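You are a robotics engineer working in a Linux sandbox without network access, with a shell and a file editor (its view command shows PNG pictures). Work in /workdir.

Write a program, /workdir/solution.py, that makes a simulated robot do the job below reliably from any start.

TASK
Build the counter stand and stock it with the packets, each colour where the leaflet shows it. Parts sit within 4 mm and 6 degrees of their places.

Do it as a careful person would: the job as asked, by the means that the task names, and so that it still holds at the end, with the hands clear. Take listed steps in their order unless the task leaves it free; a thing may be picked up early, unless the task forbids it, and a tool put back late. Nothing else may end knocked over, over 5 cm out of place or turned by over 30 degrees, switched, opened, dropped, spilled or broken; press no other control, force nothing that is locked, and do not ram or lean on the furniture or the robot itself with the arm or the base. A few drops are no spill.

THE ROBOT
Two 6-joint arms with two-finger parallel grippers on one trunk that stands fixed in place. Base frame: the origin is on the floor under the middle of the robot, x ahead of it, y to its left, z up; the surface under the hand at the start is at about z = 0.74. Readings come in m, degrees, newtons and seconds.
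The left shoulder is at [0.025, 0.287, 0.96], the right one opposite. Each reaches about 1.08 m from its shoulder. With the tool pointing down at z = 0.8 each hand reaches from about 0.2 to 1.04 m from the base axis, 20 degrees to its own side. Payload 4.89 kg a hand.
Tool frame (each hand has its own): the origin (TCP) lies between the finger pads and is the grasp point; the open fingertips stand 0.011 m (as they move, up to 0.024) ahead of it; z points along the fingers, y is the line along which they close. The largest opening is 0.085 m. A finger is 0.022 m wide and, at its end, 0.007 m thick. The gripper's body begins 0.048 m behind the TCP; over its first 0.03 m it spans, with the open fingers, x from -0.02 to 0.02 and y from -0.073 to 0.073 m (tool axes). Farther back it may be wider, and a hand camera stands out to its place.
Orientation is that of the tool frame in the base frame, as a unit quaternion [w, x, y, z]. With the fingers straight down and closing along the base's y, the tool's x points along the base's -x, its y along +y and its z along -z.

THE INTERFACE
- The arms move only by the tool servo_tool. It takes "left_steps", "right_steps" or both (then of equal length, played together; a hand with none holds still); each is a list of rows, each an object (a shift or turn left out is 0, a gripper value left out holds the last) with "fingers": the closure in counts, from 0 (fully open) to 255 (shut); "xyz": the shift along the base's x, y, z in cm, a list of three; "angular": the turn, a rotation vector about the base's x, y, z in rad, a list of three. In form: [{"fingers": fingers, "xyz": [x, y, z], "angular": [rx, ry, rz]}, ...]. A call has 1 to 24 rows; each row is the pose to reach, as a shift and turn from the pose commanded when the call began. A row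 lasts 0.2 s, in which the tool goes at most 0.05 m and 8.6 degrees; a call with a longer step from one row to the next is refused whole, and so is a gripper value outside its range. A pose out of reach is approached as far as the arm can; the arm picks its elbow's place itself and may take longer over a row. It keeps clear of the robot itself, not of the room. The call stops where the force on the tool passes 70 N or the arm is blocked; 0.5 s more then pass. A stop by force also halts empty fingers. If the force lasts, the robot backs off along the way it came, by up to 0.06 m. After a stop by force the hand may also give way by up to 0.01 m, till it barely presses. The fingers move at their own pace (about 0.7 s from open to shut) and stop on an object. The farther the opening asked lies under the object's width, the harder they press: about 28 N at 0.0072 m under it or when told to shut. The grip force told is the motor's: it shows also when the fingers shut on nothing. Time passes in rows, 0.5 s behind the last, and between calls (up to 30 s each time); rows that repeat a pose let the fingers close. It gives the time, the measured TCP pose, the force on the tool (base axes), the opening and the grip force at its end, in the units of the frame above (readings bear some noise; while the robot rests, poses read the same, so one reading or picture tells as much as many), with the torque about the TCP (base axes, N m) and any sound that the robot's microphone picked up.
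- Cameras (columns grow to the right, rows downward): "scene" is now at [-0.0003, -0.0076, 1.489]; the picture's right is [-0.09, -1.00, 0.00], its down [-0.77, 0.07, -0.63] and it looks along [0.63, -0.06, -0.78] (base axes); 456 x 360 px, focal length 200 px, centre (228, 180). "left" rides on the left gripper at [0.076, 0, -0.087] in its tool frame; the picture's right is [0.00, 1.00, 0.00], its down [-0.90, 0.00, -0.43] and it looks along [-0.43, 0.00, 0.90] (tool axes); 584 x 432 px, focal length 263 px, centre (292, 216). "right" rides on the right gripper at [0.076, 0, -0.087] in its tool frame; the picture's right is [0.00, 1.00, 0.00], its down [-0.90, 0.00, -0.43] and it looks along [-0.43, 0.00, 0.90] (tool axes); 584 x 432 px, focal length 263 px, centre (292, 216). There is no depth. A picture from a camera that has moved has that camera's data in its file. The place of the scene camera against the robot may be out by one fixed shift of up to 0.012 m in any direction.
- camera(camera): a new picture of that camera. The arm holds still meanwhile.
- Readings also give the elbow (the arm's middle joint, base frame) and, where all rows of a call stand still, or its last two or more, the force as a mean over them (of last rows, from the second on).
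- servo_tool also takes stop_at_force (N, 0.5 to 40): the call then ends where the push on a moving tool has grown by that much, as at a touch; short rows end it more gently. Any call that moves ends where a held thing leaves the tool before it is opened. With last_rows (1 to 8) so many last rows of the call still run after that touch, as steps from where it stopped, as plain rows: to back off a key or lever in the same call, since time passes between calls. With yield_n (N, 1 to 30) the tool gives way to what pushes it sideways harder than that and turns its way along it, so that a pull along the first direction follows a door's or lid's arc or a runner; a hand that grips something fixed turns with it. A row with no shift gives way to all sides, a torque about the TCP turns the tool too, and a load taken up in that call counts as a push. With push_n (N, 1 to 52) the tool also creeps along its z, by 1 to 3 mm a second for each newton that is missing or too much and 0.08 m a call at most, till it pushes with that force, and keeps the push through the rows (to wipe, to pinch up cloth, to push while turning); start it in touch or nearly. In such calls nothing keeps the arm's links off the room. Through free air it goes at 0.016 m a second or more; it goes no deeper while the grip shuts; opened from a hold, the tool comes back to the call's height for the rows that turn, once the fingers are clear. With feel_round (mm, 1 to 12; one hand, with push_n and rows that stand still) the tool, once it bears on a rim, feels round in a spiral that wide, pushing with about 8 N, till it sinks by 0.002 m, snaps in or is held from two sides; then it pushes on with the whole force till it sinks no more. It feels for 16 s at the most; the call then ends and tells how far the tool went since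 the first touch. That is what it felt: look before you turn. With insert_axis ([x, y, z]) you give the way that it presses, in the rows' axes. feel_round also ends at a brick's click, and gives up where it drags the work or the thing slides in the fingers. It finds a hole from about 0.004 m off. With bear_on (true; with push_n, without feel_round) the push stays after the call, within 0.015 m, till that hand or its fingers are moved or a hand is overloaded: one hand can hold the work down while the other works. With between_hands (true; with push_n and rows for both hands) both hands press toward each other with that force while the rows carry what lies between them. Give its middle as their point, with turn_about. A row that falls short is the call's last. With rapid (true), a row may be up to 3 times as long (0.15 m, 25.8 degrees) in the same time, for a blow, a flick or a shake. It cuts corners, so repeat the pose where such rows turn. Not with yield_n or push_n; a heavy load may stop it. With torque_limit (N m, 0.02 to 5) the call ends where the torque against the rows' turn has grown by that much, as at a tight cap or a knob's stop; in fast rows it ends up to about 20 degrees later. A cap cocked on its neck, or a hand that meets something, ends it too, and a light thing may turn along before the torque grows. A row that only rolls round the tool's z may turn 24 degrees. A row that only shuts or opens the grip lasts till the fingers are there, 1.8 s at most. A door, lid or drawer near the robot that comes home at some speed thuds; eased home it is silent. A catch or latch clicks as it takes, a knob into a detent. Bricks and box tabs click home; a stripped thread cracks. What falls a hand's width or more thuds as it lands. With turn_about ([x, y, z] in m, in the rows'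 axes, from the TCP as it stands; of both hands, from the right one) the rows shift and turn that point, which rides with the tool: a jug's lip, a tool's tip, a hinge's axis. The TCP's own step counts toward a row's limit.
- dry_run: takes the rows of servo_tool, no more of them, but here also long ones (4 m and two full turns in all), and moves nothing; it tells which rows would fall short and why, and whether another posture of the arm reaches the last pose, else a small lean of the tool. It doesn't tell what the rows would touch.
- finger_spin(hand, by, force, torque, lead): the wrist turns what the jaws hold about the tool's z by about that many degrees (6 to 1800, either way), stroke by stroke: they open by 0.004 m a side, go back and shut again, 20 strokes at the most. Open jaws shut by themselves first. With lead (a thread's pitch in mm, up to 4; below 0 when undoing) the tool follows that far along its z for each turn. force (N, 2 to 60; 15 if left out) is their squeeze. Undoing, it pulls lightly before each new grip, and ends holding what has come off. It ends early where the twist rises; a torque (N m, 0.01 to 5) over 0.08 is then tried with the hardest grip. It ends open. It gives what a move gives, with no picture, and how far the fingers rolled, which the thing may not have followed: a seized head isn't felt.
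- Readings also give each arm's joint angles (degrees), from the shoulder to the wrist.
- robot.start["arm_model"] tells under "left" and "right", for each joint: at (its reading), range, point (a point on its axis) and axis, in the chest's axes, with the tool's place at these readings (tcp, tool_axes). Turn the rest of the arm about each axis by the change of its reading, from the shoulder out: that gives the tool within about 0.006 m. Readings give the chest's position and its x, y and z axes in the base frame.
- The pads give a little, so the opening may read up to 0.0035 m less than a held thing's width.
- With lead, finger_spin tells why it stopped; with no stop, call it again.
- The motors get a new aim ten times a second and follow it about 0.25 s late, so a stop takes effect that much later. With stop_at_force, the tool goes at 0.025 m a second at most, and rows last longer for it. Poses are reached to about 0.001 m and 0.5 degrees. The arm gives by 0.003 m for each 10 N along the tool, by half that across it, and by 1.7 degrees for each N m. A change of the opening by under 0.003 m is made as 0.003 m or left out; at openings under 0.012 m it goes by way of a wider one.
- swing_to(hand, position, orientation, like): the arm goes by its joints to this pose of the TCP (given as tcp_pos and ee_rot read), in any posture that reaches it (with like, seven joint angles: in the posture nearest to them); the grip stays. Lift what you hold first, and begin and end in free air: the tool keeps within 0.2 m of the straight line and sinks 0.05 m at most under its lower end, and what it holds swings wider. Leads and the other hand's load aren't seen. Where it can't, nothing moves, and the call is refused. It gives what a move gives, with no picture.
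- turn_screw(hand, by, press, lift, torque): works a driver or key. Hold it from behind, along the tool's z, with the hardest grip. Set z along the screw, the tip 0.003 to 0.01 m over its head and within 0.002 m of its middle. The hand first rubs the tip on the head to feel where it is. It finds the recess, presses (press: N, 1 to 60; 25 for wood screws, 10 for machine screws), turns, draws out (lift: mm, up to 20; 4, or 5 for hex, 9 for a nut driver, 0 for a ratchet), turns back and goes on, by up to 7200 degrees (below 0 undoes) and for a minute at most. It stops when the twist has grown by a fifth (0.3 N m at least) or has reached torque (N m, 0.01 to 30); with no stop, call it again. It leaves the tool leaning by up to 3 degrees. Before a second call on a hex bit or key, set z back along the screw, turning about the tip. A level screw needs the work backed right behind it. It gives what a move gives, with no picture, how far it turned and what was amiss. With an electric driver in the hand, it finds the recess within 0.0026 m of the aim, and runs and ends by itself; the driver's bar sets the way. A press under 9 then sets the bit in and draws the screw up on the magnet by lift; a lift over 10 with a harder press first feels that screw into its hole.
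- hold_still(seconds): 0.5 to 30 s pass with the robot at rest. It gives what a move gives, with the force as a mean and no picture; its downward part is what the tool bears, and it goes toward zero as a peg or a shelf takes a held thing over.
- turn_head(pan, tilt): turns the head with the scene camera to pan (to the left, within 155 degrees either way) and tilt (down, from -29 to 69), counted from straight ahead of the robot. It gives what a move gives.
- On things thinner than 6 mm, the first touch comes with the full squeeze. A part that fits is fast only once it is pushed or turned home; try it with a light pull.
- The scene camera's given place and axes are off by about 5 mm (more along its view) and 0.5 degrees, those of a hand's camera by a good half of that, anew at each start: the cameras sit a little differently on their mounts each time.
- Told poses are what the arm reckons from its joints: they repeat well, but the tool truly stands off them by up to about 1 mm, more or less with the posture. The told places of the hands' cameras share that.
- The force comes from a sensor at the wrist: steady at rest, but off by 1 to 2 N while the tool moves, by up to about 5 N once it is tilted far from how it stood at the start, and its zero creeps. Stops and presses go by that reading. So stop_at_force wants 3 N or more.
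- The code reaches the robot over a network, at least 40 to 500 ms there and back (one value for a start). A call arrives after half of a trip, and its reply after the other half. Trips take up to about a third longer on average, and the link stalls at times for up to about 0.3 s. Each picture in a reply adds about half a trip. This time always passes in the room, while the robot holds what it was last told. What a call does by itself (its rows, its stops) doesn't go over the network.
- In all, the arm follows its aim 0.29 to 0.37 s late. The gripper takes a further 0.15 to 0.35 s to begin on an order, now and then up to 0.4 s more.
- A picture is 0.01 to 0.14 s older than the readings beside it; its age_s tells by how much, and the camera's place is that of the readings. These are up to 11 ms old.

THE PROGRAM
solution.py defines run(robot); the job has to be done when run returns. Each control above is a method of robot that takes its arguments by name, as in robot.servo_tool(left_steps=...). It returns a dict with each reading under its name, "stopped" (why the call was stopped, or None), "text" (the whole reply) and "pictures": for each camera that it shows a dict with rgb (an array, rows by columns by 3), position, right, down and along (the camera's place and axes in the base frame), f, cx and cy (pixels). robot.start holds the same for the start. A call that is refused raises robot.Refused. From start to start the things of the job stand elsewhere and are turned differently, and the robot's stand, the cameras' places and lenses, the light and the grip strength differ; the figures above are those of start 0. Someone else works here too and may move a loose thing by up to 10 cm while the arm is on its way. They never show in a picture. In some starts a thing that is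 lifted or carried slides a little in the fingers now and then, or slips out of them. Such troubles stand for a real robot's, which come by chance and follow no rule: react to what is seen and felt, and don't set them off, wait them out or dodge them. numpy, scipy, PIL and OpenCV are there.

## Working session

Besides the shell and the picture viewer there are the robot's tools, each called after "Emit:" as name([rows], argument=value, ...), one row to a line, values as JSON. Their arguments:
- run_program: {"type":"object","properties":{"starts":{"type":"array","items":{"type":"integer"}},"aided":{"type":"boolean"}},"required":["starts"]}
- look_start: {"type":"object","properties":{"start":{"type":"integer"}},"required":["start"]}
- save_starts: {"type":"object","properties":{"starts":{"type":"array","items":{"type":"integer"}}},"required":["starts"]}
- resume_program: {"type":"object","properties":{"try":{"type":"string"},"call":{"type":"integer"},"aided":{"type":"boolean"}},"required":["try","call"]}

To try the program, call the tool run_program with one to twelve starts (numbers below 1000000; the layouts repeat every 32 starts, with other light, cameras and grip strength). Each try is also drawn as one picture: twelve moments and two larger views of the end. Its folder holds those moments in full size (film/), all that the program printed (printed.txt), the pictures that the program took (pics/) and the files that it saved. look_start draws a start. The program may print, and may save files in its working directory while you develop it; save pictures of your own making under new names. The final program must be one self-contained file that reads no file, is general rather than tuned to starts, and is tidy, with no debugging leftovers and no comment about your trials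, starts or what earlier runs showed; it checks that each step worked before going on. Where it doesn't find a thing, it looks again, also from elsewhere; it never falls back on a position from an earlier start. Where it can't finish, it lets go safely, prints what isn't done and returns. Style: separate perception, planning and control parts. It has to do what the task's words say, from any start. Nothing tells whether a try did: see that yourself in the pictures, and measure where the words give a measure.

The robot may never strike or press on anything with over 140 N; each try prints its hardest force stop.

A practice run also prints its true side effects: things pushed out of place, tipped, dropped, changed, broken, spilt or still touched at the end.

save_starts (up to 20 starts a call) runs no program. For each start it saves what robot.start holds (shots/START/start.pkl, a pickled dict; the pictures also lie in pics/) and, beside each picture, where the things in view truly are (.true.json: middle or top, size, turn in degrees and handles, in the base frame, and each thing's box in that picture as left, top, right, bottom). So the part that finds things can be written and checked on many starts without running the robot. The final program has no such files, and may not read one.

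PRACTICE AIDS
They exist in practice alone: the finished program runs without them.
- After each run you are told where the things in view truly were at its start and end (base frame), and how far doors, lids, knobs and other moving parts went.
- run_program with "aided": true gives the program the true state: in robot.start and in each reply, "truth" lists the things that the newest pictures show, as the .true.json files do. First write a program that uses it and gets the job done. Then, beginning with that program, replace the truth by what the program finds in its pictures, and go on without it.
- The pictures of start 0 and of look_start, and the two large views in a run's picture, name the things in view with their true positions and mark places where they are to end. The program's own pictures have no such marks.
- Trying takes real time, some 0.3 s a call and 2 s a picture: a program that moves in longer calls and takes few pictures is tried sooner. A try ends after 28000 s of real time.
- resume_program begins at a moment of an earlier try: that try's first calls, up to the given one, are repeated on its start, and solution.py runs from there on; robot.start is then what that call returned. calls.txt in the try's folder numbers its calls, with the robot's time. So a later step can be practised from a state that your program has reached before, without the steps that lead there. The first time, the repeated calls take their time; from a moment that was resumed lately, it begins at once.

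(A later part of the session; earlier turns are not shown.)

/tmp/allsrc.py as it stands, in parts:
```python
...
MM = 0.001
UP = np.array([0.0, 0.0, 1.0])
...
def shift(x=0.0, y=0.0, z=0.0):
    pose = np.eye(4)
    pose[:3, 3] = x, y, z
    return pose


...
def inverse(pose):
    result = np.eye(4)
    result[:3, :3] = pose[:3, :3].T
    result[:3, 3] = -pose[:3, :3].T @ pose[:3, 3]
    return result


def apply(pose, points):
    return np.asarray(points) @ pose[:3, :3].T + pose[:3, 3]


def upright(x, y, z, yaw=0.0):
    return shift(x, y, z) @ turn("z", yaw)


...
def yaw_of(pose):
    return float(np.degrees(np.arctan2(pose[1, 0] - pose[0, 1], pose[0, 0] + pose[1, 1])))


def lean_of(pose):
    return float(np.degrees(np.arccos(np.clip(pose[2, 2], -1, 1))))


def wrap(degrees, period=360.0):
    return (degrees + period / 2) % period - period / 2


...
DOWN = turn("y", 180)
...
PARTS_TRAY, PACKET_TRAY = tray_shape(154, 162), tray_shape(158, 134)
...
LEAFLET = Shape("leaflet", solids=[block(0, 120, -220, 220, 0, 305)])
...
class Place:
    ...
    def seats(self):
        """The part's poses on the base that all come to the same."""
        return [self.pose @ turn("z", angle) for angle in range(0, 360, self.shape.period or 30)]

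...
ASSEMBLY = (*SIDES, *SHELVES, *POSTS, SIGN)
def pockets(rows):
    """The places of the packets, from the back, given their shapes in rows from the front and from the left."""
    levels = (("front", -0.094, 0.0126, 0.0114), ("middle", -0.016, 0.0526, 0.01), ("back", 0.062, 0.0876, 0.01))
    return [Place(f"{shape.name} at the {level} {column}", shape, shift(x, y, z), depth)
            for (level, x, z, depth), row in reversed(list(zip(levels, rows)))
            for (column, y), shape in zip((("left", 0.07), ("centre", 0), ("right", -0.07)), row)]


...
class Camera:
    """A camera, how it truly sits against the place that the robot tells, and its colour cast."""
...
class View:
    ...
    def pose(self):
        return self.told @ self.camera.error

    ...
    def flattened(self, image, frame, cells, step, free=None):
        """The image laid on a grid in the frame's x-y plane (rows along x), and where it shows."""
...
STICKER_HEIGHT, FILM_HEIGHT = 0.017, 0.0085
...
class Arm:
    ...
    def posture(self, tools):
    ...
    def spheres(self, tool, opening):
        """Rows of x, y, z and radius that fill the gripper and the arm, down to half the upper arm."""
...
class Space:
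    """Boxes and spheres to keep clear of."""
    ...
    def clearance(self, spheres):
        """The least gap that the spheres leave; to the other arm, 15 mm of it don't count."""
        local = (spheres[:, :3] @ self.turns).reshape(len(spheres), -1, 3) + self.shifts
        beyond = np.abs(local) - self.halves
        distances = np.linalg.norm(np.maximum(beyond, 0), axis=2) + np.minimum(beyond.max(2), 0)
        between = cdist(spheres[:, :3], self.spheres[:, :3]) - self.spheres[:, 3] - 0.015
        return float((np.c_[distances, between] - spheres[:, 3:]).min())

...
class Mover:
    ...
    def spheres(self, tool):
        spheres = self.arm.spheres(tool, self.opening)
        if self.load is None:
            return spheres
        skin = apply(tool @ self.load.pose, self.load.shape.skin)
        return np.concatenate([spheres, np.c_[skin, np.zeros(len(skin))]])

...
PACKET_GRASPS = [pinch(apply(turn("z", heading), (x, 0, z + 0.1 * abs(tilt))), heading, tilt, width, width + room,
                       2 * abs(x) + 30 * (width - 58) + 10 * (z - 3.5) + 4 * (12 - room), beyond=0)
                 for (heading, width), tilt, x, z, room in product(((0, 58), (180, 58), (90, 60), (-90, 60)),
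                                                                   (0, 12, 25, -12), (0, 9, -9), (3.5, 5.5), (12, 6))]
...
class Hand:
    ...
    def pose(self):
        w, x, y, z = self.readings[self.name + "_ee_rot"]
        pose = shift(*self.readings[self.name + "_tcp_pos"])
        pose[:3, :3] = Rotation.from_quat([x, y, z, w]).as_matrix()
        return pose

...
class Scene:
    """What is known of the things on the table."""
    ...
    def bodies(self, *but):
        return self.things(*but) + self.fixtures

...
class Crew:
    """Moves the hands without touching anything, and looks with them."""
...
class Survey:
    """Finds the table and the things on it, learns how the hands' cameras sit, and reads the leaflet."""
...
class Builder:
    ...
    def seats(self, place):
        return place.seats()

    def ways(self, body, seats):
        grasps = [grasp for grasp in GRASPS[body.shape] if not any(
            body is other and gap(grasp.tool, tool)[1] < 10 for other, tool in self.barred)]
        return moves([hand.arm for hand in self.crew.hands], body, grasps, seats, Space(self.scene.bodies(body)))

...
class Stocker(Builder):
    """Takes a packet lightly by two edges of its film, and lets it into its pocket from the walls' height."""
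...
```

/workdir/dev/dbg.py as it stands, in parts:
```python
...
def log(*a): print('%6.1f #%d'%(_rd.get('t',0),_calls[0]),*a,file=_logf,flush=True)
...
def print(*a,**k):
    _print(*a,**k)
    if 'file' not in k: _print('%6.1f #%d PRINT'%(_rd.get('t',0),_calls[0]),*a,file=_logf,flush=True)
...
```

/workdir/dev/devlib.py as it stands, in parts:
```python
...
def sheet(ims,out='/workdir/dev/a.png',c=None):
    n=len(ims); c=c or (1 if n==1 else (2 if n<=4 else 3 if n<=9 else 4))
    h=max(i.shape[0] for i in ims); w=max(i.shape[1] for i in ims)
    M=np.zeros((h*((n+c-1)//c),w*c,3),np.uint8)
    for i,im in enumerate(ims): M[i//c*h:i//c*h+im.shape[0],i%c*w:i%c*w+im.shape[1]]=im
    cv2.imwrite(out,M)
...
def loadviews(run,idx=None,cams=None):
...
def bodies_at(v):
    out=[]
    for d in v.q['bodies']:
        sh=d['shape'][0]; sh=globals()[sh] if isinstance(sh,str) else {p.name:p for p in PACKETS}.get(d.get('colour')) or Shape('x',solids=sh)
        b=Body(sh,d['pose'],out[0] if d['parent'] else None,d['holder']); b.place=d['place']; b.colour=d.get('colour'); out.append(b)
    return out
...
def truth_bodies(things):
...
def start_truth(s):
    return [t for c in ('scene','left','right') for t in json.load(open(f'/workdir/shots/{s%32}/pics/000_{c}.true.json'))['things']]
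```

```bash
cd /workdir/runs; show(){ awk -v a=$2 -v b=$3 '$1+0>=a && $1+0<=b' 018_start$1/log.txt | grep -v '!!\|FILL' | cut -c1-${4:-210}; }; show 74 695 766 | grep -v "  view\|fit \[\|base  (\|wide" | head -70
```

```text
 698.8 #412   R 11 f 0  (647.3 -264.5 877.3 yaw 0.1 lean 18.3) d [ 0.03  0.5  -0.43] F [-1.1  1.3  0.3] w 85.2 g 0.0
 701.3 #414   R 7 f 0  (722.9 -277.5 826.6 yaw -15.0 lean 16.6) d [-0.12 -0.17 -0.48] F [ 1.  -0.1  0. ] w 85.2 g 0.0
 701.3 #415    find green packet [148, 149] ['(678.0 -266.0 740.7 yaw 0.0 lean 0.0)', '(678.0 -264.0 740.7 yaw 0.0 lean 0.0)', '(676.0 -266.0 743.7 yaw 0.0 lean 0.0)', '(676.0 -264.0 743.7 yaw 0.0 lean 0.0)', '
 701.3 #415        green packet  (677.5 -265.5 743.0 yaw -0.0 lean 0.0) by [-0.52  0.54  2.33 -0.    0.   -0.  ] seen 104 m 1.00
 701.3 #415    film yaw -5.0
 701.3 #415 TAKE green packet 
 706.2 #416   R 18 f 39  (678.3 -256.4 794.9 yaw 85.2 lean 0.4) d [0.04 0.1  0.23] F [-0.2  0.3  0. ] w 72.0 g 0.0
 706.2 #417        green packet  (676.6 -263.7 743.0 yaw -5.0 lean 0.0) by [-1.03  1.67  0.01  0.    0.    0.  ] seen 52 m 1.00
 706.2 #417    film yaw -30.0
 708.4 #418   R 5 f None  (681.3 -255.9 794.6 yaw 60.4 lean 0.4) d [ 0.2   0.01 -0.07] F [-0.5  0.3 -0.2] w 72.0 g 0.1
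 710.8 #419   R 8 f None {'stop_at_force': 5} (681.5 -255.7 767.8 yaw 60.4 lean 0.5) d [0.4  0.21 3.27] F [0.7 1.  1. ] M [-0.13, 0.13, 0.0] w 72.0 g 0.4 stopped in row 8 (right hand): the force on the tool cha
 712.4 #420   R 4 f None  (681.3 -255.8 794.6 yaw 59.9 lean 0.1) d [ 0.2   0.11 -0.07] F [-0.1  0.7 -0.7] w 72.0 g 0.1
 712.4 #420 PRINT green packet at the front centre: the fingers met something at the green packet
 712.4 #420 RECOVER
 712.4 #420 PARK left
 715.9 #421   L 13 f None  (439.3 560.7 1039.8 yaw -0.3 lean 0.2) d [-0.7  0.7 -0.2] F [ 0.3 -0.2 -0.5] w 84.8 g 0.0
 715.9 #421 WITHDRAW right
 717.5 #422   R 4 f None  (681.1 -255.9 814.7 yaw 59.9 lean 0.1) d [ 0.  -0.1 -0.1] F [ 0.3  0.1 -0.5] w 72.0 g 0.1
 717.5 #422 FETCH green packet at the front centre
 717.5 #422 EXAMINE green packet
 720.8 #423   R 11 f 0  (647.0 -263.9 877.1 yaw 0.1 lean 17.9) d [ 0.13 -0.19  0.04] F [-1.   1.2 -1. ] w 85.2 g 0.0
 723.3 #425   R 7 f 0  (722.3 -276.2 827.1 yaw -14.9 lean 17.0) d [-0.32 -0.16  0.69] F [1.3 0.3 0.3] w 85.2 g 0.0
 723.3 #426    find green packet [151, 152] ['(677.6 -266.7 743.0 yaw 0.0 lean 0.0)', '(677.6 -264.7 743.0 yaw 0.0 lean 0.0)', '(675.6 -266.7 746.0 yaw 0.0 lean 0.0)', '(675.6 -264.7 746.0 yaw 0.0 lean 0.0)', '
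 723.3 #426        green packet  (677.4 -265.7 743.5 yaw -0.0 lean 0.0) by [-0.2   1.    0.48 -0.    0.   -0.  ] seen 104 m 1.00
 723.3 #426    film yaw -6.0
 723.3 #426 TAKE green packet 
 727.5 #427   R 14 f 39  (676.5 -274.6 795.1 yaw -95.9 lean 0.3) d [ 0.05  0.06 -0.05] F [0.4 0.  0. ] w 72.0 g 0.1
 727.5 #428        green packet  (676.4 -267.0 743.5 yaw -6.0 lean 0.0) by [-0.88 -1.43 -0.    0.   -0.    0.  ] seen 52 m 1.00
 727.5 #428    film yaw -5.0
 729.2 #429   R 2 f None  (675.6 -276.5 795.2 yaw -94.9 lean 0.3) d [ 0.02 -0.5   0.05] F [0.5 0.1 0.2] w 72.0 g 0.1
 731.6 #430   R 8 f None {'stop_at_force': 5} (676.0 -275.8 765.0 yaw -94.9 lean 0.3) d [ 0.42  0.2  -0.01] F [-0.2  0.1  0.4] M [-0.01, -0.02, 0.01] w 72.0 g 0.0
 733.0 #431   R 1 f 99  (676.1 -275.8 765.3 yaw -94.9 lean 0.3) d [0.52 0.2  0.29] F [-0.2  0.4  0.7] w 56.8 g 21.1
 735.0 #432   R 6 f None  (675.5 -275.8 805.2 yaw -94.9 lean 0.3) d [-0.08  0.2   0.19] F [ 0.3  0.2 -0.8] w 56.8 g 21.2
 735.0 #432 LINE_UP  
 735.0 #432 LINE_UP  
 735.0 #433        green packet right (9.2 -0.4 20.7 yaw -90.0 lean 0.0) by [-0.03  0.06  0.08 -0.   -0.    0.  ] seen 52 m 1.00
 735.0 #433        pink packet  (-95.0 69.8 13.9 yaw -0.0 lean 0.0) by [0. 0. 0. 0. 0. 0.] seen 0 m 0.00
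 740.5 #434   R 21 f None  (519.2 -64.9 814.4 yaw 0.0 lean 0.2) d [ 0.14 -0.22  0.13] F [0.9 0.  0.3] w 56.8 g 21.3
 741.9 #435   R 3 f None  (519.2 -64.8 803.4 yaw 0.0 lean 0.3) d [ 0.14 -0.12  0.13] F [0.2 0.8 0.9] w 56.8 g 21.4
 745.7 #436   L 15 f 0  (435.7 69.8 1014.9 yaw -60.0 lean 27.5) d [-1.17  0.76  0.37] F [ 0.6 -0.2 -1. ] w 84.8 g 0.1
 745.7 #438        green packet right (9.3 -0.4 20.4 yaw -90.0 lean 0.0) by [-0.    0.14  0.25  0.   -0.   -0.  ] seen 82 m 0.95
 745.7 #438        side  (23.4 -116.7 1.9 yaw 0.2 lean 0.6) by [ 0.14  0.07  0.02 -0.21  0.01 -0.04] seen 32 m 0.56
 745.7 #438        pink packet  (-95.3 70.0 14.5 yaw 0.0 lean 0.0) by [-0.33  0.22  0.58  0.   -0.    0.  ] seen 104 m 1.00
 747.9 #439   R 2 f None  (520.1 -64.7 803.3 yaw 0.0 lean 0.3) d [-0.29 -0.36 -0.23] F [ 0.4  0.5 -0.1] w 56.8 g 21.7
 747.9 #439 SET_IN  
 750.5 #440   R 9 f None {'stop_at_force': 3.5} (520.5 -64.8 784.9 yaw 0.0 lean 0.3) d [ 0.11 -0.46  0.37] F [0.  0.7 0.3] M [-0.09, -0.01, 0.0] w 56.8 g 21.5
 750.5 #440 LEAVE green packet at the front centre
 751.9 #441   R 1 f 39  (520.5 -64.8 784.9 yaw 0.0 lean 0.3) d [ 0.11 -0.46  0.37] F [0.4 0.6 0.3] w 72.4 g 0.0
 753.3 #442   R 3 f None  (520.2 -64.4 816.5 yaw 0.0 lean 0.3) d [-0.19 -0.14  0.07] F [ 0.1  1.  -0.1] w 72.4 g 0.1
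 753.3 #444        green packet  (-94.2 0.8 14.0 yaw 90.0 lean 0.0) by [ 0.84  0.2   1.44  0.   -0.    0.  ] seen 104 m 0.98
 753.3 #444 FETCH pink packet at the front right
 753.3 #444 EXAMINE pink packet
 756.8 #445   R 9 f 0  (429.7 -310.8 837.5 yaw 0.2 lean 1.9) d [0.06 0.2  0.64] F [1.  0.2 0.2] w 85.2 g 0.0
 758.8 #447   R 4 f 0  (450.7 -310.8 827.1 yaw 0.2 lean 17.0) d [0.05 0.2  0.02] F [0.6 0.6 0.5] w 85.2 g 0.1
 758.8 #448    find pink packet [159, 160] ['(402.0 -314.0 737.7 yaw 0.0 lean 0.0)', '(402.0 -312.0 737.7 yaw 0.0 lean 0.0)', '(404.0 -312.0 737.7 yaw 0.0 lean 0.0)', '(402.0 -314.0 740.7 yaw 0.0 lean 0.0)', '(
 758.8 #448        pink packet  (402.5 -312.4 739.2 yaw 0.0 lean 0.0) by [ 0.53  1.6   1.52 -0.   -0.    0.  ] seen 104 m 1.00
 758.8 #448    film yaw 27.0
 758.8 #448 TAKE pink packet 
 758.8 #448 PARK right
 761.7 #449   R 8 f None  (440.3 -430.2 1040.4 yaw 0.2 lean 0.2) d [ 0.3 -0.2  0.4] F [ 0.1 -0.2 -0.4] w 85.2 g 0.0
 761.7 #449 PARK left
 765.5 #450   L 15 f None  (439.4 560.6 1040.3 yaw -0.1 lean 0.3) d [-0.6  0.6  0.3] F [-0.4 -0.5 -0.4] w 84.8 g 0.0
 765.5 #450 PRINT pink packet at the front right: no clear way for the left hand
 765.5 #450 RECOVER
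 765.5 #450 PARK right
```

```bash
cd /workdir/dev; cat >> devlib.py <<'E'
class FakeRobot:
    def __init__(s,n): s.start=pickle.load(open(f'/workdir/shots/{n%32}/start.pkl','rb'))
def world_at(run,i):
    """scene and crew as they were at view i"""
    V,cams=loadviews(run,[i]); v=V[i]; B=bodies_at(v)
    scene=Scene(); crew=Crew(FakeRobot(int(run.split(':')[1])),scene); scene.corner=v.q['corner']; scene.base=B[0]
    byname={p.name:p for p in ASSEMBLY}
    for b in B[1:]:
        if b.shape.tint is None:
            scene.fixtures.append(b)
            if b.shape is LEAFLET: scene.leaflet=b
            if b.shape is PACKET_TRAY: scene.packet_tray=b
        elif b.place:
            pl=byname.get(b.place) or next(p for p in pockets([[b.shape]*3]*3) if p.name==b.place)
            scene.mounted[pl]=b
        else: scene.loose.append(b)
    for h in crew.hands:
        T=v.q['tools'][h.name]; x,y,z,w=Rotation.from_matrix(T[:3,:3]).as_quat()
        h.readings[h.name+'_tcp_pos']=T[:3,3].tolist(); h.readings[h.name+'_ee_rot']=[w,x,y,z]; h.aim=T
        h.load=next((b for b in scene.loose if b.holder==h.name),None)
    return scene,crew,v
def desc(m):
    t=m.grasp.tool; return '%s h%.0f t%.0f c%.0f'%('L' if m.arm.shoulder[1]>0 else 'R',yaw_of(t@DOWN),lean_of(t@DOWN),m.grasp.cost)
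def xyzy(T): return '(%.1f %.1f %.1f yaw %.1f lean %.1f)'%(*(T[:3,3]*1000),yaw_of(T if T[2,2]>-0.01 else T@DOWN),lean_of(T if T[2,2]>-0.01 else T@DOWN))
def why(space_bodies,spheres):
    r=sorted((round(Space([b],{}).clearance(spheres)*1000,1),b.shape.name) for b in space_bodies); return r[:3]
E
cat > t.py <<'E'
exec(open('/workdir/dev/devlib.py').read())
for run,i,pos,yaw,pl in (('018:74',160,(.4025,-.3124,.7392),27,8),('018:80',145,(.3211,-.5398,.7414),42,6)):
    scene,crew,v=world_at(run,i)
    print(run,[xyzy(b.pose) for b in scene.loose],xyzy(scene.base.pose),xyzy(scene.packet_tray.pose),scene.corner)
    b=min(scene.loose,key=lambda b:np.linalg.norm(b.pose[:3,3]-pos)); b.pose=upright(*pos,yaw)
    S=Stocker(crew,Survey(crew)); place=pockets([[b.shape]*3]*3)[pl]
    print([desc(m) for m in islice(S.ways(b,[scene.base.pose@s for s in S.seats(place)]),12)])
    for g in PACKET_GRASPS[::12][:16]:
        t=b.pose@g.tool; a=crew.hands[1].arm; p=a.posture(t)
        print(xyzy(t),'slack %.2f roll %.0f bend %.0f'%(p.slack,p.roll,p.bend),why(scene.bodies(b),a.spheres(t,g.opening)))
E
python3 t.py
```

```text
018:74 ['(403.0 -311.0 743.7 yaw 0.0 lean 0.0)'] (605.2 -64.8 740.5 yaw -0.0 lean 0.2) (625.5 -365.2 740.0 yaw 0.2 lean 0.0) [ 0.19 -0.67]
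['L h0 t0 c20', 'L h0 t12 c32', 'L h180 t0 c20', 'L h0 t0 c38', 'L h0 t0 c38', 'L h0 t12 c38', 'R h0 t12 c38', 'L h180 t0 c20', 'L h0 t0 c44', 'L h180 t12 c32', 'L h0 t12 c50', 'L h0 t12 c50']
(402.5 -312.4 761.0 yaw 27.0 lean 0.0) slack 0.58 roll -31 bend 0 [(5.8, 'room'), (35.4, 'tray'), (82.6, 'trunk')]
(399.1 -314.1 761.8 yaw 27.0 lean 12.0) slack 0.64 roll -37 bend 7 [(5.3, 'room'), (33.4, 'trunk'), (38.4, 'tray')]
(395.6 -315.9 761.8 yaw 27.0 lean 25.0) slack 0.70 roll -43 bend 18 [(-29.2, 'trunk'), (4.4, 'room'), (40.2, 'tray')]
(405.9 -310.7 761.8 yaw 27.0 lean 12.0) slack 0.52 roll -27 bend -5 [(5.3, 'room'), (32.5, 'tray'), (94.6, 'base')]
(402.5 -312.4 761.0 yaw -153.0 lean 0.0) slack 0.58 roll 149 bend -0 [(5.8, 'room'), (35.4, 'tray'), (82.6, 'trunk')]
(405.9 -310.7 761.8 yaw -153.0 lean 12.0) slack 0.52 roll 153 bend -5 [(5.3, 'room'), (32.5, 'tray'), (84.3, 'shelf')]
(409.4 -308.9 761.8 yaw -153.0 lean 25.0) slack 0.46 roll 158 bend -10 [(4.4, 'room'), (28.1, 'tray'), (59.7, 'side')]
(399.1 -314.1 761.8 yaw -153.0 lean 12.0) slack 0.64 roll 143 bend 7 [(5.3, 'room'), (33.4, 'trunk'), (38.4, 'tray')]
(402.5 -312.4 760.7 yaw 117.0 lean 0.0) slack 0.58 roll -121 bend 0 [(6.1, 'room'), (18.6, 'tray'), (82.6, 'trunk')]
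(404.2 -315.7 761.5 yaw 117.0 lean 12.0) slack 0.56 roll -130 bend 9 [(5.5, 'room'), (17.2, 'tray'), (91.5, 'trunk')]
(406.0 -319.2 761.5 yaw 117.0 lean 25.0) slack 0.54 roll -138 bend 17 [(4.6, 'room'), (15.6, 'tray'), (95.5, 'base')]
(400.8 -309.1 761.5 yaw 117.0 lean 12.0) slack 0.59 roll -114 bend -11 [(5.5, 'room'), (20.6, 'tray'), (77.2, 'base')]
(402.5 -312.4 760.7 yaw -63.0 lean 0.0) slack 0.58 roll 59 bend -0 [(6.1, 'room'), (18.6, 'tray'), (82.6, 'trunk')]
(400.8 -309.1 761.5 yaw -63.0 lean 12.0) slack 0.59 roll 66 bend -11 [(5.5, 'room'), (20.6, 'tray'), (77.2, 'base')]
(399.0 -305.6 761.5 yaw -63.0 lean 25.0) slack 0.58 roll 75 bend -24 [(4.6, 'room'), (22.6, 'tray'), (55.8, 'trunk')]
(404.2 -315.7 761.5 yaw -63.0 lean 12.0) slack 0.56 roll 50 bend 9 [(5.5, 'room'), (17.2, 'tray'), (91.5, 'trunk')]
018:80 ['(681.0 -382.0 743.7 yaw 0.0 lean 0.0)', '(321.0 -540.0 743.7 yaw 0.0 lean 0.0)'] (605.0 -154.7 741.9 yaw 0.3 lean 0.1) (626.3 -466.1 740.0 yaw 0.3 lean 0.0) [ 0.18 -0.78]
[]
(321.1 -539.8 763.2 yaw 42.0 lean 0.0) slack 0.66 roll -94 bend 0 [(-15.5, 'trunk'), (8.0, 'room'), (103.9, 'tray')]
(318.3 -542.4 764.0 yaw 42.0 lean 12.0) slack 0.67 roll -107 bend 11 [(-19.5, 'trunk'), (7.5, 'room'), (112.3, 'tray')]
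(315.3 -545.0 764.0 yaw 42.0 lean 25.0) slack 0.68 roll -122 bend 22 [(-24.9, 'trunk'), (6.6, 'room'), (115.3, 'tray')]
(323.9 -537.2 764.0 yaw 42.0 lean 12.0) slack 0.63 roll -83 bend -12 [(7.5, 'room'), (10.3, 'trunk'), (95.6, 'tray')]
(321.1 -539.8 763.2 yaw -138.0 lean 0.0) slack 0.66 roll 86 bend -0 [(-15.5, 'trunk'), (8.0, 'room'), (103.9, 'tray')]
(323.9 -537.2 764.0 yaw -138.0 lean 12.0) slack 0.63 roll 97 bend -12 [(7.5, 'room'), (10.3, 'trunk'), (87.1, 'tray')]
(326.9 -534.6 764.0 yaw -138.0 lean 25.0) slack 0.59 roll 109 bend -24 [(6.6, 'room'), (49.2, 'trunk'), (58.5, 'tray')]
(318.3 -542.4 764.0 yaw -138.0 lean 12.0) slack 0.67 roll 73 bend 11 [(-19.5, 'trunk'), (7.5, 'room'), (112.3, 'tray')]
(321.1 -539.8 762.9 yaw 132.0 lean 0.0) slack 0.66 roll 176 bend -0 [(-15.5, 'trunk'), (8.3, 'room'), (99.5, 'tray')]
(323.6 -542.6 763.7 yaw 132.0 lean 12.0) slack 0.60 roll 176 bend -1 [(7.7, 'room'), (40.6, 'trunk'), (92.0, 'tray')]
(326.2 -545.5 763.7 yaw 132.0 lean 25.0) slack 0.53 roll 177 bend -1 [(6.8, 'room'), (70.9, 'tray'), (92.0, 'trunk')]
(318.6 -537.0 763.7 yaw 132.0 lean 12.0) slack 0.72 roll 175 bend 1 [(-59.7, 'trunk'), (7.7, 'room'), (107.1, 'tray')]
(321.1 -539.8 762.9 yaw -48.0 lean 0.0) slack 0.66 roll -4 bend 0 [(-15.5, 'trunk'), (8.3, 'room'), (99.5, 'tray')]
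(318.6 -537.0 763.7 yaw -48.0 lean 12.0) slack 0.72 roll -5 bend 1 [(-59.7, 'trunk'), (7.7, 'room'), (107.1, 'tray')]
(316.0 -534.1 763.7 yaw -48.0 lean 25.0) slack 0.77 roll -7 bend 3 [(-101.8, 'trunk'), (-46.1, 'room'), (111.4, 'tray')]
(323.6 -542.6 763.7 yaw -48.0 lean 12.0) slack 0.60 roll -4 bend -1 [(7.7, 'room'), (40.6, 'trunk'), (92.0, 'tray')]
```

```bash
cd /workdir/dev; cat > t.py <<'E'
exec(open('/workdir/dev/devlib.py').read())
for s in range(32):
    T=truth_bodies(start_truth(s)); h=T['header'][0]; P=T['packet']
    tray=inverse(h.pose@shift(-0.13))
    odd=[]
    for t in P:
        q=apply(tray,t['centre'])
        if abs(q[0])>0.118 or abs(q[1])>0.096 or abs(wrap(t['yaw'],90))>15 or t['tilt']>2: odd.append('(%.2f %.2f|%.0f %.0f z%.0f y%.0f t%.0f)'%(*t['centre'][:2],*q[:2]*1000,t['centre'][2]*1000,wrap(t['yaw'],90),t['tilt']))
    print(s,len(P),'hdr %.2f %.2f'%tuple(h.pose[:2,3]),*odd)
E
python3 t.py; grep -n "dry_run" *.py | head
```

```text
0 8 hdr 0.81 -0.41 (0.39 -0.39|-289 23 z749 y-10 t0) (0.48 -0.33|-196 88 z749 y-1 t0)
1 8 hdr 0.81 -0.36 (0.49 -0.47|-189 -105 z749 y0 t0) (0.48 -0.38|-194 -14 z750 y25 t6)
2 8 hdr 0.85 -0.41 (0.47 -0.33|-256 84 z749 y15 t0) (0.61 -0.33|-114 88 z753 y-28 t0) (0.49 -0.52|-236 -102 z749 y-32 t0)
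3 8 hdr 0.91 -0.32 (0.58 -0.24|-192 77 z751 y44 t8) (0.54 -0.38|-234 -69 z749 y32 t0)
4 8 hdr 0.76 -0.36 (0.41 -0.29|-220 79 z749 y-21 t0) (0.50 -0.35|-126 14 z753 y-32 t3)
5 8 hdr 0.76 -0.32 (0.36 -0.44|-263 -123 z749 y-7 t0) (0.43 -0.26|-193 60 z750 y-41 t7)
6 8 hdr 0.91 -0.47 (0.55 -0.51|-223 -46 z749 y-7 t0) (0.58 -0.38|-191 87 z750 y15 t7)
7 8 hdr 0.81 -0.36 (0.42 -0.40|-251 -31 z749 y9 t0) (0.43 -0.31|-244 54 z749 y-9 t0) (0.56 -0.28|-120 89 z753 y-16 t0)
8 8 hdr 0.95 -0.27 (0.51 -0.21|-316 50 z749 y38 t0) (0.67 -0.43|-151 -164 z750 y2 t5)
9 8 hdr 0.91 -0.52 (0.55 -0.46|-222 57 z749 y-17 t0)
10 9 hdr 0.76 -0.36 (0.41 -0.42|-211 -59 z749 y-34 t0) (0.68 -0.27|52 99 z753 y-4 t0) (0.40 -0.31|-222 52 z749 y29 t0)
11 8 hdr 0.81 -0.52 (0.55 -0.42|-125 97 z753 y6 t2) (0.56 -0.60|-120 -89 z753 y43 t2) (0.42 -0.50|-252 18 z749 y11 t0)
12 9 hdr 0.91 -0.36 (0.50 -0.43|-274 -70 z749 y24 t0)
13 8 hdr 0.81 -0.41 (0.44 -0.33|-236 82 z749 y26 t0) (0.73 -0.32|54 99 z753 y24 t2) (0.48 -0.53|-196 -111 z749 y-4 t0)
14 8 hdr 0.81 -0.41 (0.46 -0.42|-213 -7 z749 y26 t0)
15 8 hdr 0.81 -0.32 (0.48 -0.45|-196 -130 z751 y-40 t8) (0.38 -0.32|-293 -1 z749 y42 t0) (0.47 -0.22|-207 95 z749 y-4 t0)
16 8 hdr 0.76 -0.47 (0.43 -0.46|-196 6 z750 y18 t6)
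17 9 hdr 0.85 -0.32 (0.61 -0.48|-117 -168 z750 y13 t5) (0.45 -0.37|-271 -56 z749 y-21 t0) (0.71 -0.41|-18 -98 z753 y-1 t0) (0.79 -0.41|69 -100 z753 y-20 t3)
18 8 hdr 0.81 -0.47 (0.55 -0.37|-124 91 z753 y30 t3) (0.74 -0.56|67 -99 z753 y-7 t0)
19 8 hdr 0.81 -0.36 (0.42 -0.36|-253 8 z749 y-22 t0)
20 8 hdr 0.81 -0.41 (0.46 -0.58|-219 -162 z749 y-42 t0) (0.55 -0.44|-128 -28 z753 y8 t0) (0.55 -0.36|-128 51 z753 y8 t2)
21 8 hdr 0.81 -0.41 (0.55 -0.51|-127 -99 z753 y7 t1) (0.74 -0.31|66 101 z753 y-36 t3) (0.43 -0.33|-248 86 z749 y-8 t0)
22 8 hdr 0.74 -0.36 (0.68 -0.28|67 84 z753 y-17 t0) (0.42 -0.43|-192 -57 z749 y-4 t0)
23 8 hdr 0.76 -0.52 (0.41 -0.66|-218 -149 z749 y8 t0) (0.38 -0.43|-247 83 z749 y-13 t0)
24 8 hdr 0.81 -0.36 (0.70 -0.27|23 100 z753 y36 t2) (0.48 -0.32|-199 42 z749 y-17 t0) (0.37 -0.45|-301 -89 z749 y-17 t0) (0.57 -0.26|-103 103 z753 y-14 t3)
25 8 hdr 0.81 -0.41 (0.45 -0.34|-222 72 z749 y-3 t0) (0.87 -0.20|193 219 z749 y2 t0)
26 8 hdr 0.84 -0.31 (0.68 -0.42|-33 -105 z753 y-2 t3) (0.51 -0.26|-196 64 z750 y20 t7)
27 8 hdr 0.81 -0.41 (0.46 -0.32|-215 92 z749 y44 t0)
28 8 hdr 0.91 -0.52 (0.85 -0.41|78 103 z753 y6 t1) (0.56 -0.55|-212 -38 z749 y5 t0)
29 8 hdr 0.81 -0.41 (0.45 -0.54|-225 -121 z749 y-37 t0) (0.41 -0.38|-269 40 z749 y19 t0)
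30 8 hdr 0.85 -0.47 (0.53 -0.38|-193 86 z749 y-10 t0) (0.49 -0.56|-232 -100 z749 y-13 t0) (0.67 -0.36|-54 101 z753 y-24 t2)
31 8 hdr 0.85 -0.41 (0.42 -0.43|-307 -15 z749 y-5 t0) (0.51 -0.44|-211 -26 z749 y-34 t0) (0.51 -0.34|-214 79 z749 y7 t0) (0.67 -0.32|-54 91 z753 y23 t0)
```

```bash
cd /workdir/dev; cat > ds.py <<'E'
# dataset of packet close-ups: groups of views per examined packet
exec(open('/workdir/dev/devlib.py').read())
import re
out=[]
for d in sorted(glob.glob('/workdir/runs/01[48]_*'))+sorted(glob.glob('/workdir/runs/0[2-9]*_*')):
    if not os.path.exists(d+'/log.txt'): continue
    L=open(d+'/log.txt').read().split('\n'); i=0
    for i,l in enumerate(L):
        m=re.search(r'EXAMINE (\w+) packet',l)
        if not m: continue
        idx=[]
        for l2 in L[i+1:i+40]:
            if re.search('LINE_UP|RECOVER|EXAMINE|SEEK',l2): break
            mm=re.search(r' view (\d+)',l2)
            if mm: idx.append(int(mm.group(1)))
        pos=None
        for l2 in L[i+1:i+40]:
            if re.search('LINE_UP|RECOVER|EXAMINE|SEEK',l2): break
            mm=re.search(r'packet  \(([-\d.]+) ([-\d.]+) ([-\d.]+)',l2)
            if mm: pos=np.array([float(x) for x in mm.groups()])/1000; break
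        if pos is None or len(idx)<2: continue
        out.append((d,m.group(1),idx,pos))
D=[]
for d in sorted({o[0] for o in out}):
    cams={'left':Camera('left'),'right':Camera('right')}; loadviews(d,[0,1],cams)
    for _,col,idx,pos in [o for o in out if o[0]==d]:
        V,_=loadviews(d,idx,cams); vs=list(V.values())
        T=[t for v in vs for t in (v.truth or []) if t['name']=='shop packet']
        if not T: continue
        t=min(T,key=lambda t:np.linalg.norm(np.array(t['centre'][:2])-pos[:2]))
        if np.linalg.norm(np.array(t['centre'][:2])-pos[:2])>.01: continue
        step,half=0.0005,110; fl=[]
        for v in vs:
            v.camera.error=v.error
            f,s=v.flattened(v.image,shift(*(pos+FILM_HEIGHT*UP))@shift(-half*step,-half*step),(2*half+1,)*2,step)
            fl.append((f.astype(np.float16),s,v.pose[:3,3]-pos))
        D.append(dict(run=os.path.basename(d),col=col,idx=idx,pos=pos,t=t,fl=fl))
pickle.dump(D,open('/tmp/pk.pkl','wb')); print(len(D))
E
python3 ds.py; cat > t.py <<'E'
exec(open('/workdir/dev/devlib.py').read())
D=pickle.load(open('/tmp/pk.pkl','rb'))
step,half=0.0005,110
span=(np.arange(2*half+1)-half)*step; places=span[:,None]+1j*span[None,:]; yaws=np.arange(-45,45)
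W=[]
for yaw in yaws:
    t=places*np.exp(-1j*np.radians(yaw)); out=np.maximum(abs(t.real),abs(t.imag))-.03
    W.append((np.tanh(-out/MM)*np.exp(-(out/.006)**2)).ravel())
W=np.array(W,np.float32)
def old(fl):
    sc=0
    for f,s,e in fl:
        g=np.log(f.astype(np.float32).mean(2)+20); r=np.abs(cv2.GaussianBlur(g,(0,0),1.2)-cv2.GaussianBlur(g,(0,0),2.4)); s=s&(abs(places)>.024)
        if s.mean()<.3: continue
        r=np.minimum(r/np.median(r[s]),4); sc=sc+W@((r-1.5)*s).ravel()/(abs(W)@s.ravel())
    return yaws[np.argmax(sc)]
E2=np.array([[wrap(old(d['fl'][:2])-d['t']['yaw'],90),wrap(old(d['fl'])-d['t']['yaw'],90)] for d in D])
print(np.percentile(abs(E2),[50,80,90,95,100],axis=0).T)
bad=np.argsort(-abs(E2).max(1))[:12]; ims=[]
for i in bad:
    d=D[i]; print(d['run'],d['idx'],E2[i],d['t']['yaw'],d['t']['tilt'])
    for f,s,e in (d['fl']*2)[:3]:
        im=np.clip(f.astype(np.float32)*s[...,None],0,255).astype(np.uint8)[:,:,::-1].copy()
        for k in range(4):
            c=0.042*np.exp(1j*np.radians(d['t']['yaw']+45+90*k))/step; cv2.circle(im,(int(half+c.imag),int(half+c.real)),2,(0,255,255),-1)
        ims.append(im)
sheet(ims,c=6)
E
python3 t.py
```

```text
113
[[ 1.   3.  27.  31.4 45. ]
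 [ 1.   3.  27.  33.  43. ]]
018_start77 [157, 158, 159] [-45.   2.] -5.0 0
018_start75 [150, 151, 152] [27. 43.] 96.0 2
018_start79 [211, 212] [-43. -43.] -89.0 0
018_start79 [177, 178, 179] [-41. -40.] 1.0 0
018_start81 [120, 121, 122] [-41. -41.] 177.0 0
018_start81 [117, 118, 119] [38. 39.] 179.0 0
018_start79 [153, 154, 155] [-32. -33.] -1.0 0
018_start75 [153, 154, 155] [-31. -33.] 89.0 1
018_start74 [148, 149, 150] [  0. -32.] 176.0 0
018_start79 [180, 181, 182] [-29. -30.] -1.0 0
018_start75 [158, 159] [-28. -28.] 89.0 0
018_start75 [156, 157] [-27. -27.] 89.0 0
```

View /workdir/dev/a.png

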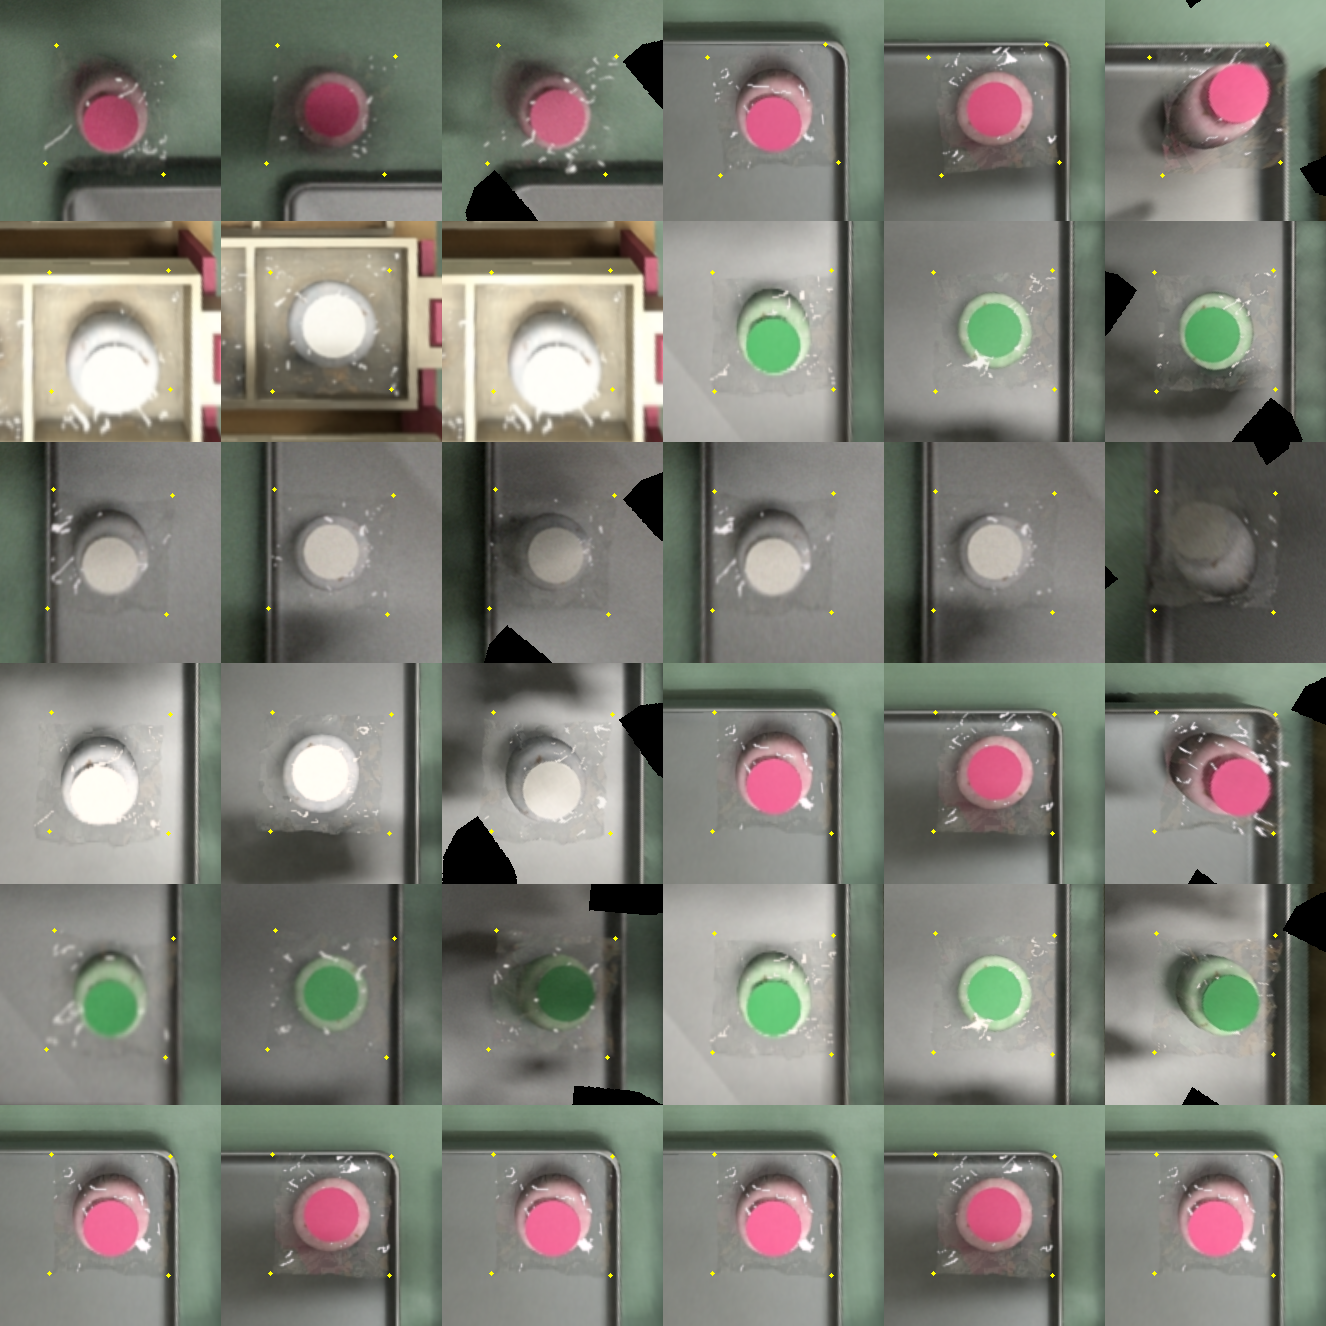

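```bash
cd /workdir/dev; cat > t.py <<'E'
exec(open('/workdir/dev/devlib.py').read())
D=pickle.load(open('/tmp/pk.pkl','rb'))
step,half=0.0005,110
span=(np.arange(2*half+1)-half)*step; places=span[:,None]+1j*span[None,:]; yaws=np.arange(-45,45)
def weights(soft=1,wid=6,size=30):
    W=[]
    for yaw in yaws:
        t=places*np.exp(-1j*np.radians(yaw)); out=(np.maximum(abs(t.real),abs(t.imag))-size*MM)/MM
        W.append((np.tanh(-out/soft)*np.exp(-(out/wid)**2)).ravel())
    return np.array(W,np.float32)
G=lambda a,s:cv2.GaussianBlur(a,(0,0),s)
def eig(g,s0,s1):
    gx,gy=np.gradient(G(g,s0)); a,b,c=G(gx*gx,s1),G(gx*gy,s1),G(gy*gy,s1); m=(a+c)/2; r=np.hypot((a-c)/2,b); return np.sqrt(np.maximum(m-r,1e-14)),np.sqrt(m+r)
def feat(kind,f,s):
    g=np.log(f.astype(np.float32).mean(2)+20); s=s&(abs(places)>.024)
    if s.mean()<.3: return None
    bp=G(g,1.2)-G(g,2.4)
    if kind[0]=='old': r=abs(bp)
    if kind[0]=='min': r=eig(g,kind[1],kind[2])[0]
    if kind[0]=='bpmin': r=eig(bp,.5,kind[1])[0]
    if kind[0]=='mask':
        r=abs(bp); lo,hi=eig(bp,.5,kind[1]); s=s&~((hi>kind[2]*lo))
    if kind[0]=='along':
        gx,gy=np.gradient(bp); a,b,c=G(gx*gx,kind[1]),G(gx*gy,kind[1]),G(gy*gy,kind[1]); th=.5*np.arctan2(2*b,a-c); r=abs(-gx*np.sin(th)+gy*np.cos(th))
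    r=r/np.median(r[s]); return r,s
def test(kind,W,cap=4,off=1.5,log=False):
    E=[]; aW=abs(W)
    for d in D:
        sc=[]
        for f,s,e in d['fl']:
            x=feat(kind,f,s)
            if x is None: sc.append(0*yaws); continue
            r,s=x; r=np.minimum(r,cap); r=np.log(r+.5)-np.log(off+.5) if log else r-off
            sc.append(W@(r*s).ravel()/(aW@s.ravel()))
        E.append([wrap(yaws[np.argmax(sum(x))]-d['t']['yaw'],90) for x in (sc[:2],sc)])
    E=abs(np.array(E)); print(kind,cap,off,log,np.percentile(E,[50,80,90,95,100],axis=0).T.ravel(),(E>8).sum(0),flush=True); return E
if __name__=='__main__':
    W=weights()
    for k in (('old',),('min',1,2),('min',1.5,3),('bpmin',2),('bpmin',3),('mask',4,3),('mask',6,2.2),('along',4),('along',8)): test(k,W)
E
python3 t.py; cp t.py t8.py
```

```text
('old',) 4 1.5 False [ 1.   3.  27.  31.4 45.   1.   3.  27.  33.  43. ] [19 19]
('min', 1, 2) 4 1.5 False [ 1.   2.   4.   7.8 41.   1.   2.   2.   5.6 41. ] [6 5]
('min', 1.5, 3) 4 1.5 False [ 1.   3.   5.   7.  31.   1.   2.   3.   5.8 31. ] [5 4]
('bpmin', 2) 4 1.5 False [ 1.   2.   3.   9.  36.   1.   2.   2.8  8.2 36. ] [6 6]
('bpmin', 3) 4 1.5 False [ 1.   3.   4.8 11.  27.   1.   2.   3.   7.6 27. ] [7 6]
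('mask', 4, 3) 4 1.5 False [ 1.  2.  2.  3. 43.  1.  2.  2.  3. 43.] [4 3]
('mask', 6, 2.2) 4 1.5 False [ 1.   2.   2.   3.4 44.   1.   2.   2.   3.  44. ] [3 3]
('along', 4) 4 1.5 False [ 1.  2.  3.  7. 39.  1.  2.  3.  4. 39.] [6 4]
('along', 8) 4 1.5 False [ 1.   2.   3.   8.2 39.   1.   2.   3.   6.  39. ] [6 6]
```

```bash
cd /workdir/dev; cat > t.py <<'E'
exec(open('/workdir/dev/t8.py').read().split("if __name__")[0])
W=weights()
E=test(('mask',6,2.2),W); bad=list(np.argsort(-E.max(1))[:5])
E=test(('along',4),W); bad+=[i for i in np.argsort(-E.max(1))[:6] if i not in bad]
ims=[]
for i in bad[:8]:
    d=D[i]; print(d['run'],d['idx'],E[i],d['t']['yaw'],d['t']['tilt'],d['pos'],d['t']['centre'])
    for f,s,e in (d['fl']*2)[:3]:
        im=np.clip(f.astype(np.float32)*s[...,None],0,255).astype(np.uint8)[:,:,::-1].copy()
        for k in range(4):
            c=0.042*np.exp(1j*np.radians(d['t']['yaw']+45+90*k))/step; cv2.circle(im,(int(half+c.imag),int(half+c.real)),2,(0,255,255),-1)
        ims.append(im)
    for f,s,e in (d['fl']*2)[:3]:
        r,s=feat(('mask',6,2.2),f,s); im=np.clip(r*50,0,255).astype(np.uint8)[...,None].repeat(3,2); im[~s]=(90,0,0); ims.append(im)
sheet(ims,c=6)
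E
python3 t.py
```

```text
('mask', 6, 2.2) 4 1.5 False [ 1.   2.   2.   3.4 44.   1.   2.   2.   3.  44. ] [3 3]
('along', 4) 4 1.5 False [ 1.  2.  3.  7. 39.  1.  2.  3.  4. 39.] [6 4]
018_start79 [211, 212] [33. 33.] -89.0 0 [0.66 0.05 0.76] [0.648, 0.043, 0.802]
018_start79 [199, 200] [39. 39.] -89.0 0 [0.65 0.05 0.75] [0.648, 0.043, 0.802]
018_start79 [153, 154, 155] [3. 8.] -1.0 0 [ 0.62 -0.22  0.74] [0.621, -0.229, 0.753]
018_start81 [163, 164, 165] [12. 13.] 175.0 0 [ 0.7  -0.41  0.74] [0.7, -0.418, 0.753]
018_start74 [108, 109] [10. 10.] -95.0 0 [ 0.6  -0.44  0.74] [0.597, -0.449, 0.753]
018_start81 [117, 118, 119] [18.  1.] 179.0 0 [ 0.71 -0.41  0.74] [0.707, -0.413, 0.753]
018_start81 [166, 167, 168] [15.  3.] 164.0 6 [ 0.7  -0.42  0.75] [0.703, -0.421, 0.754]
```

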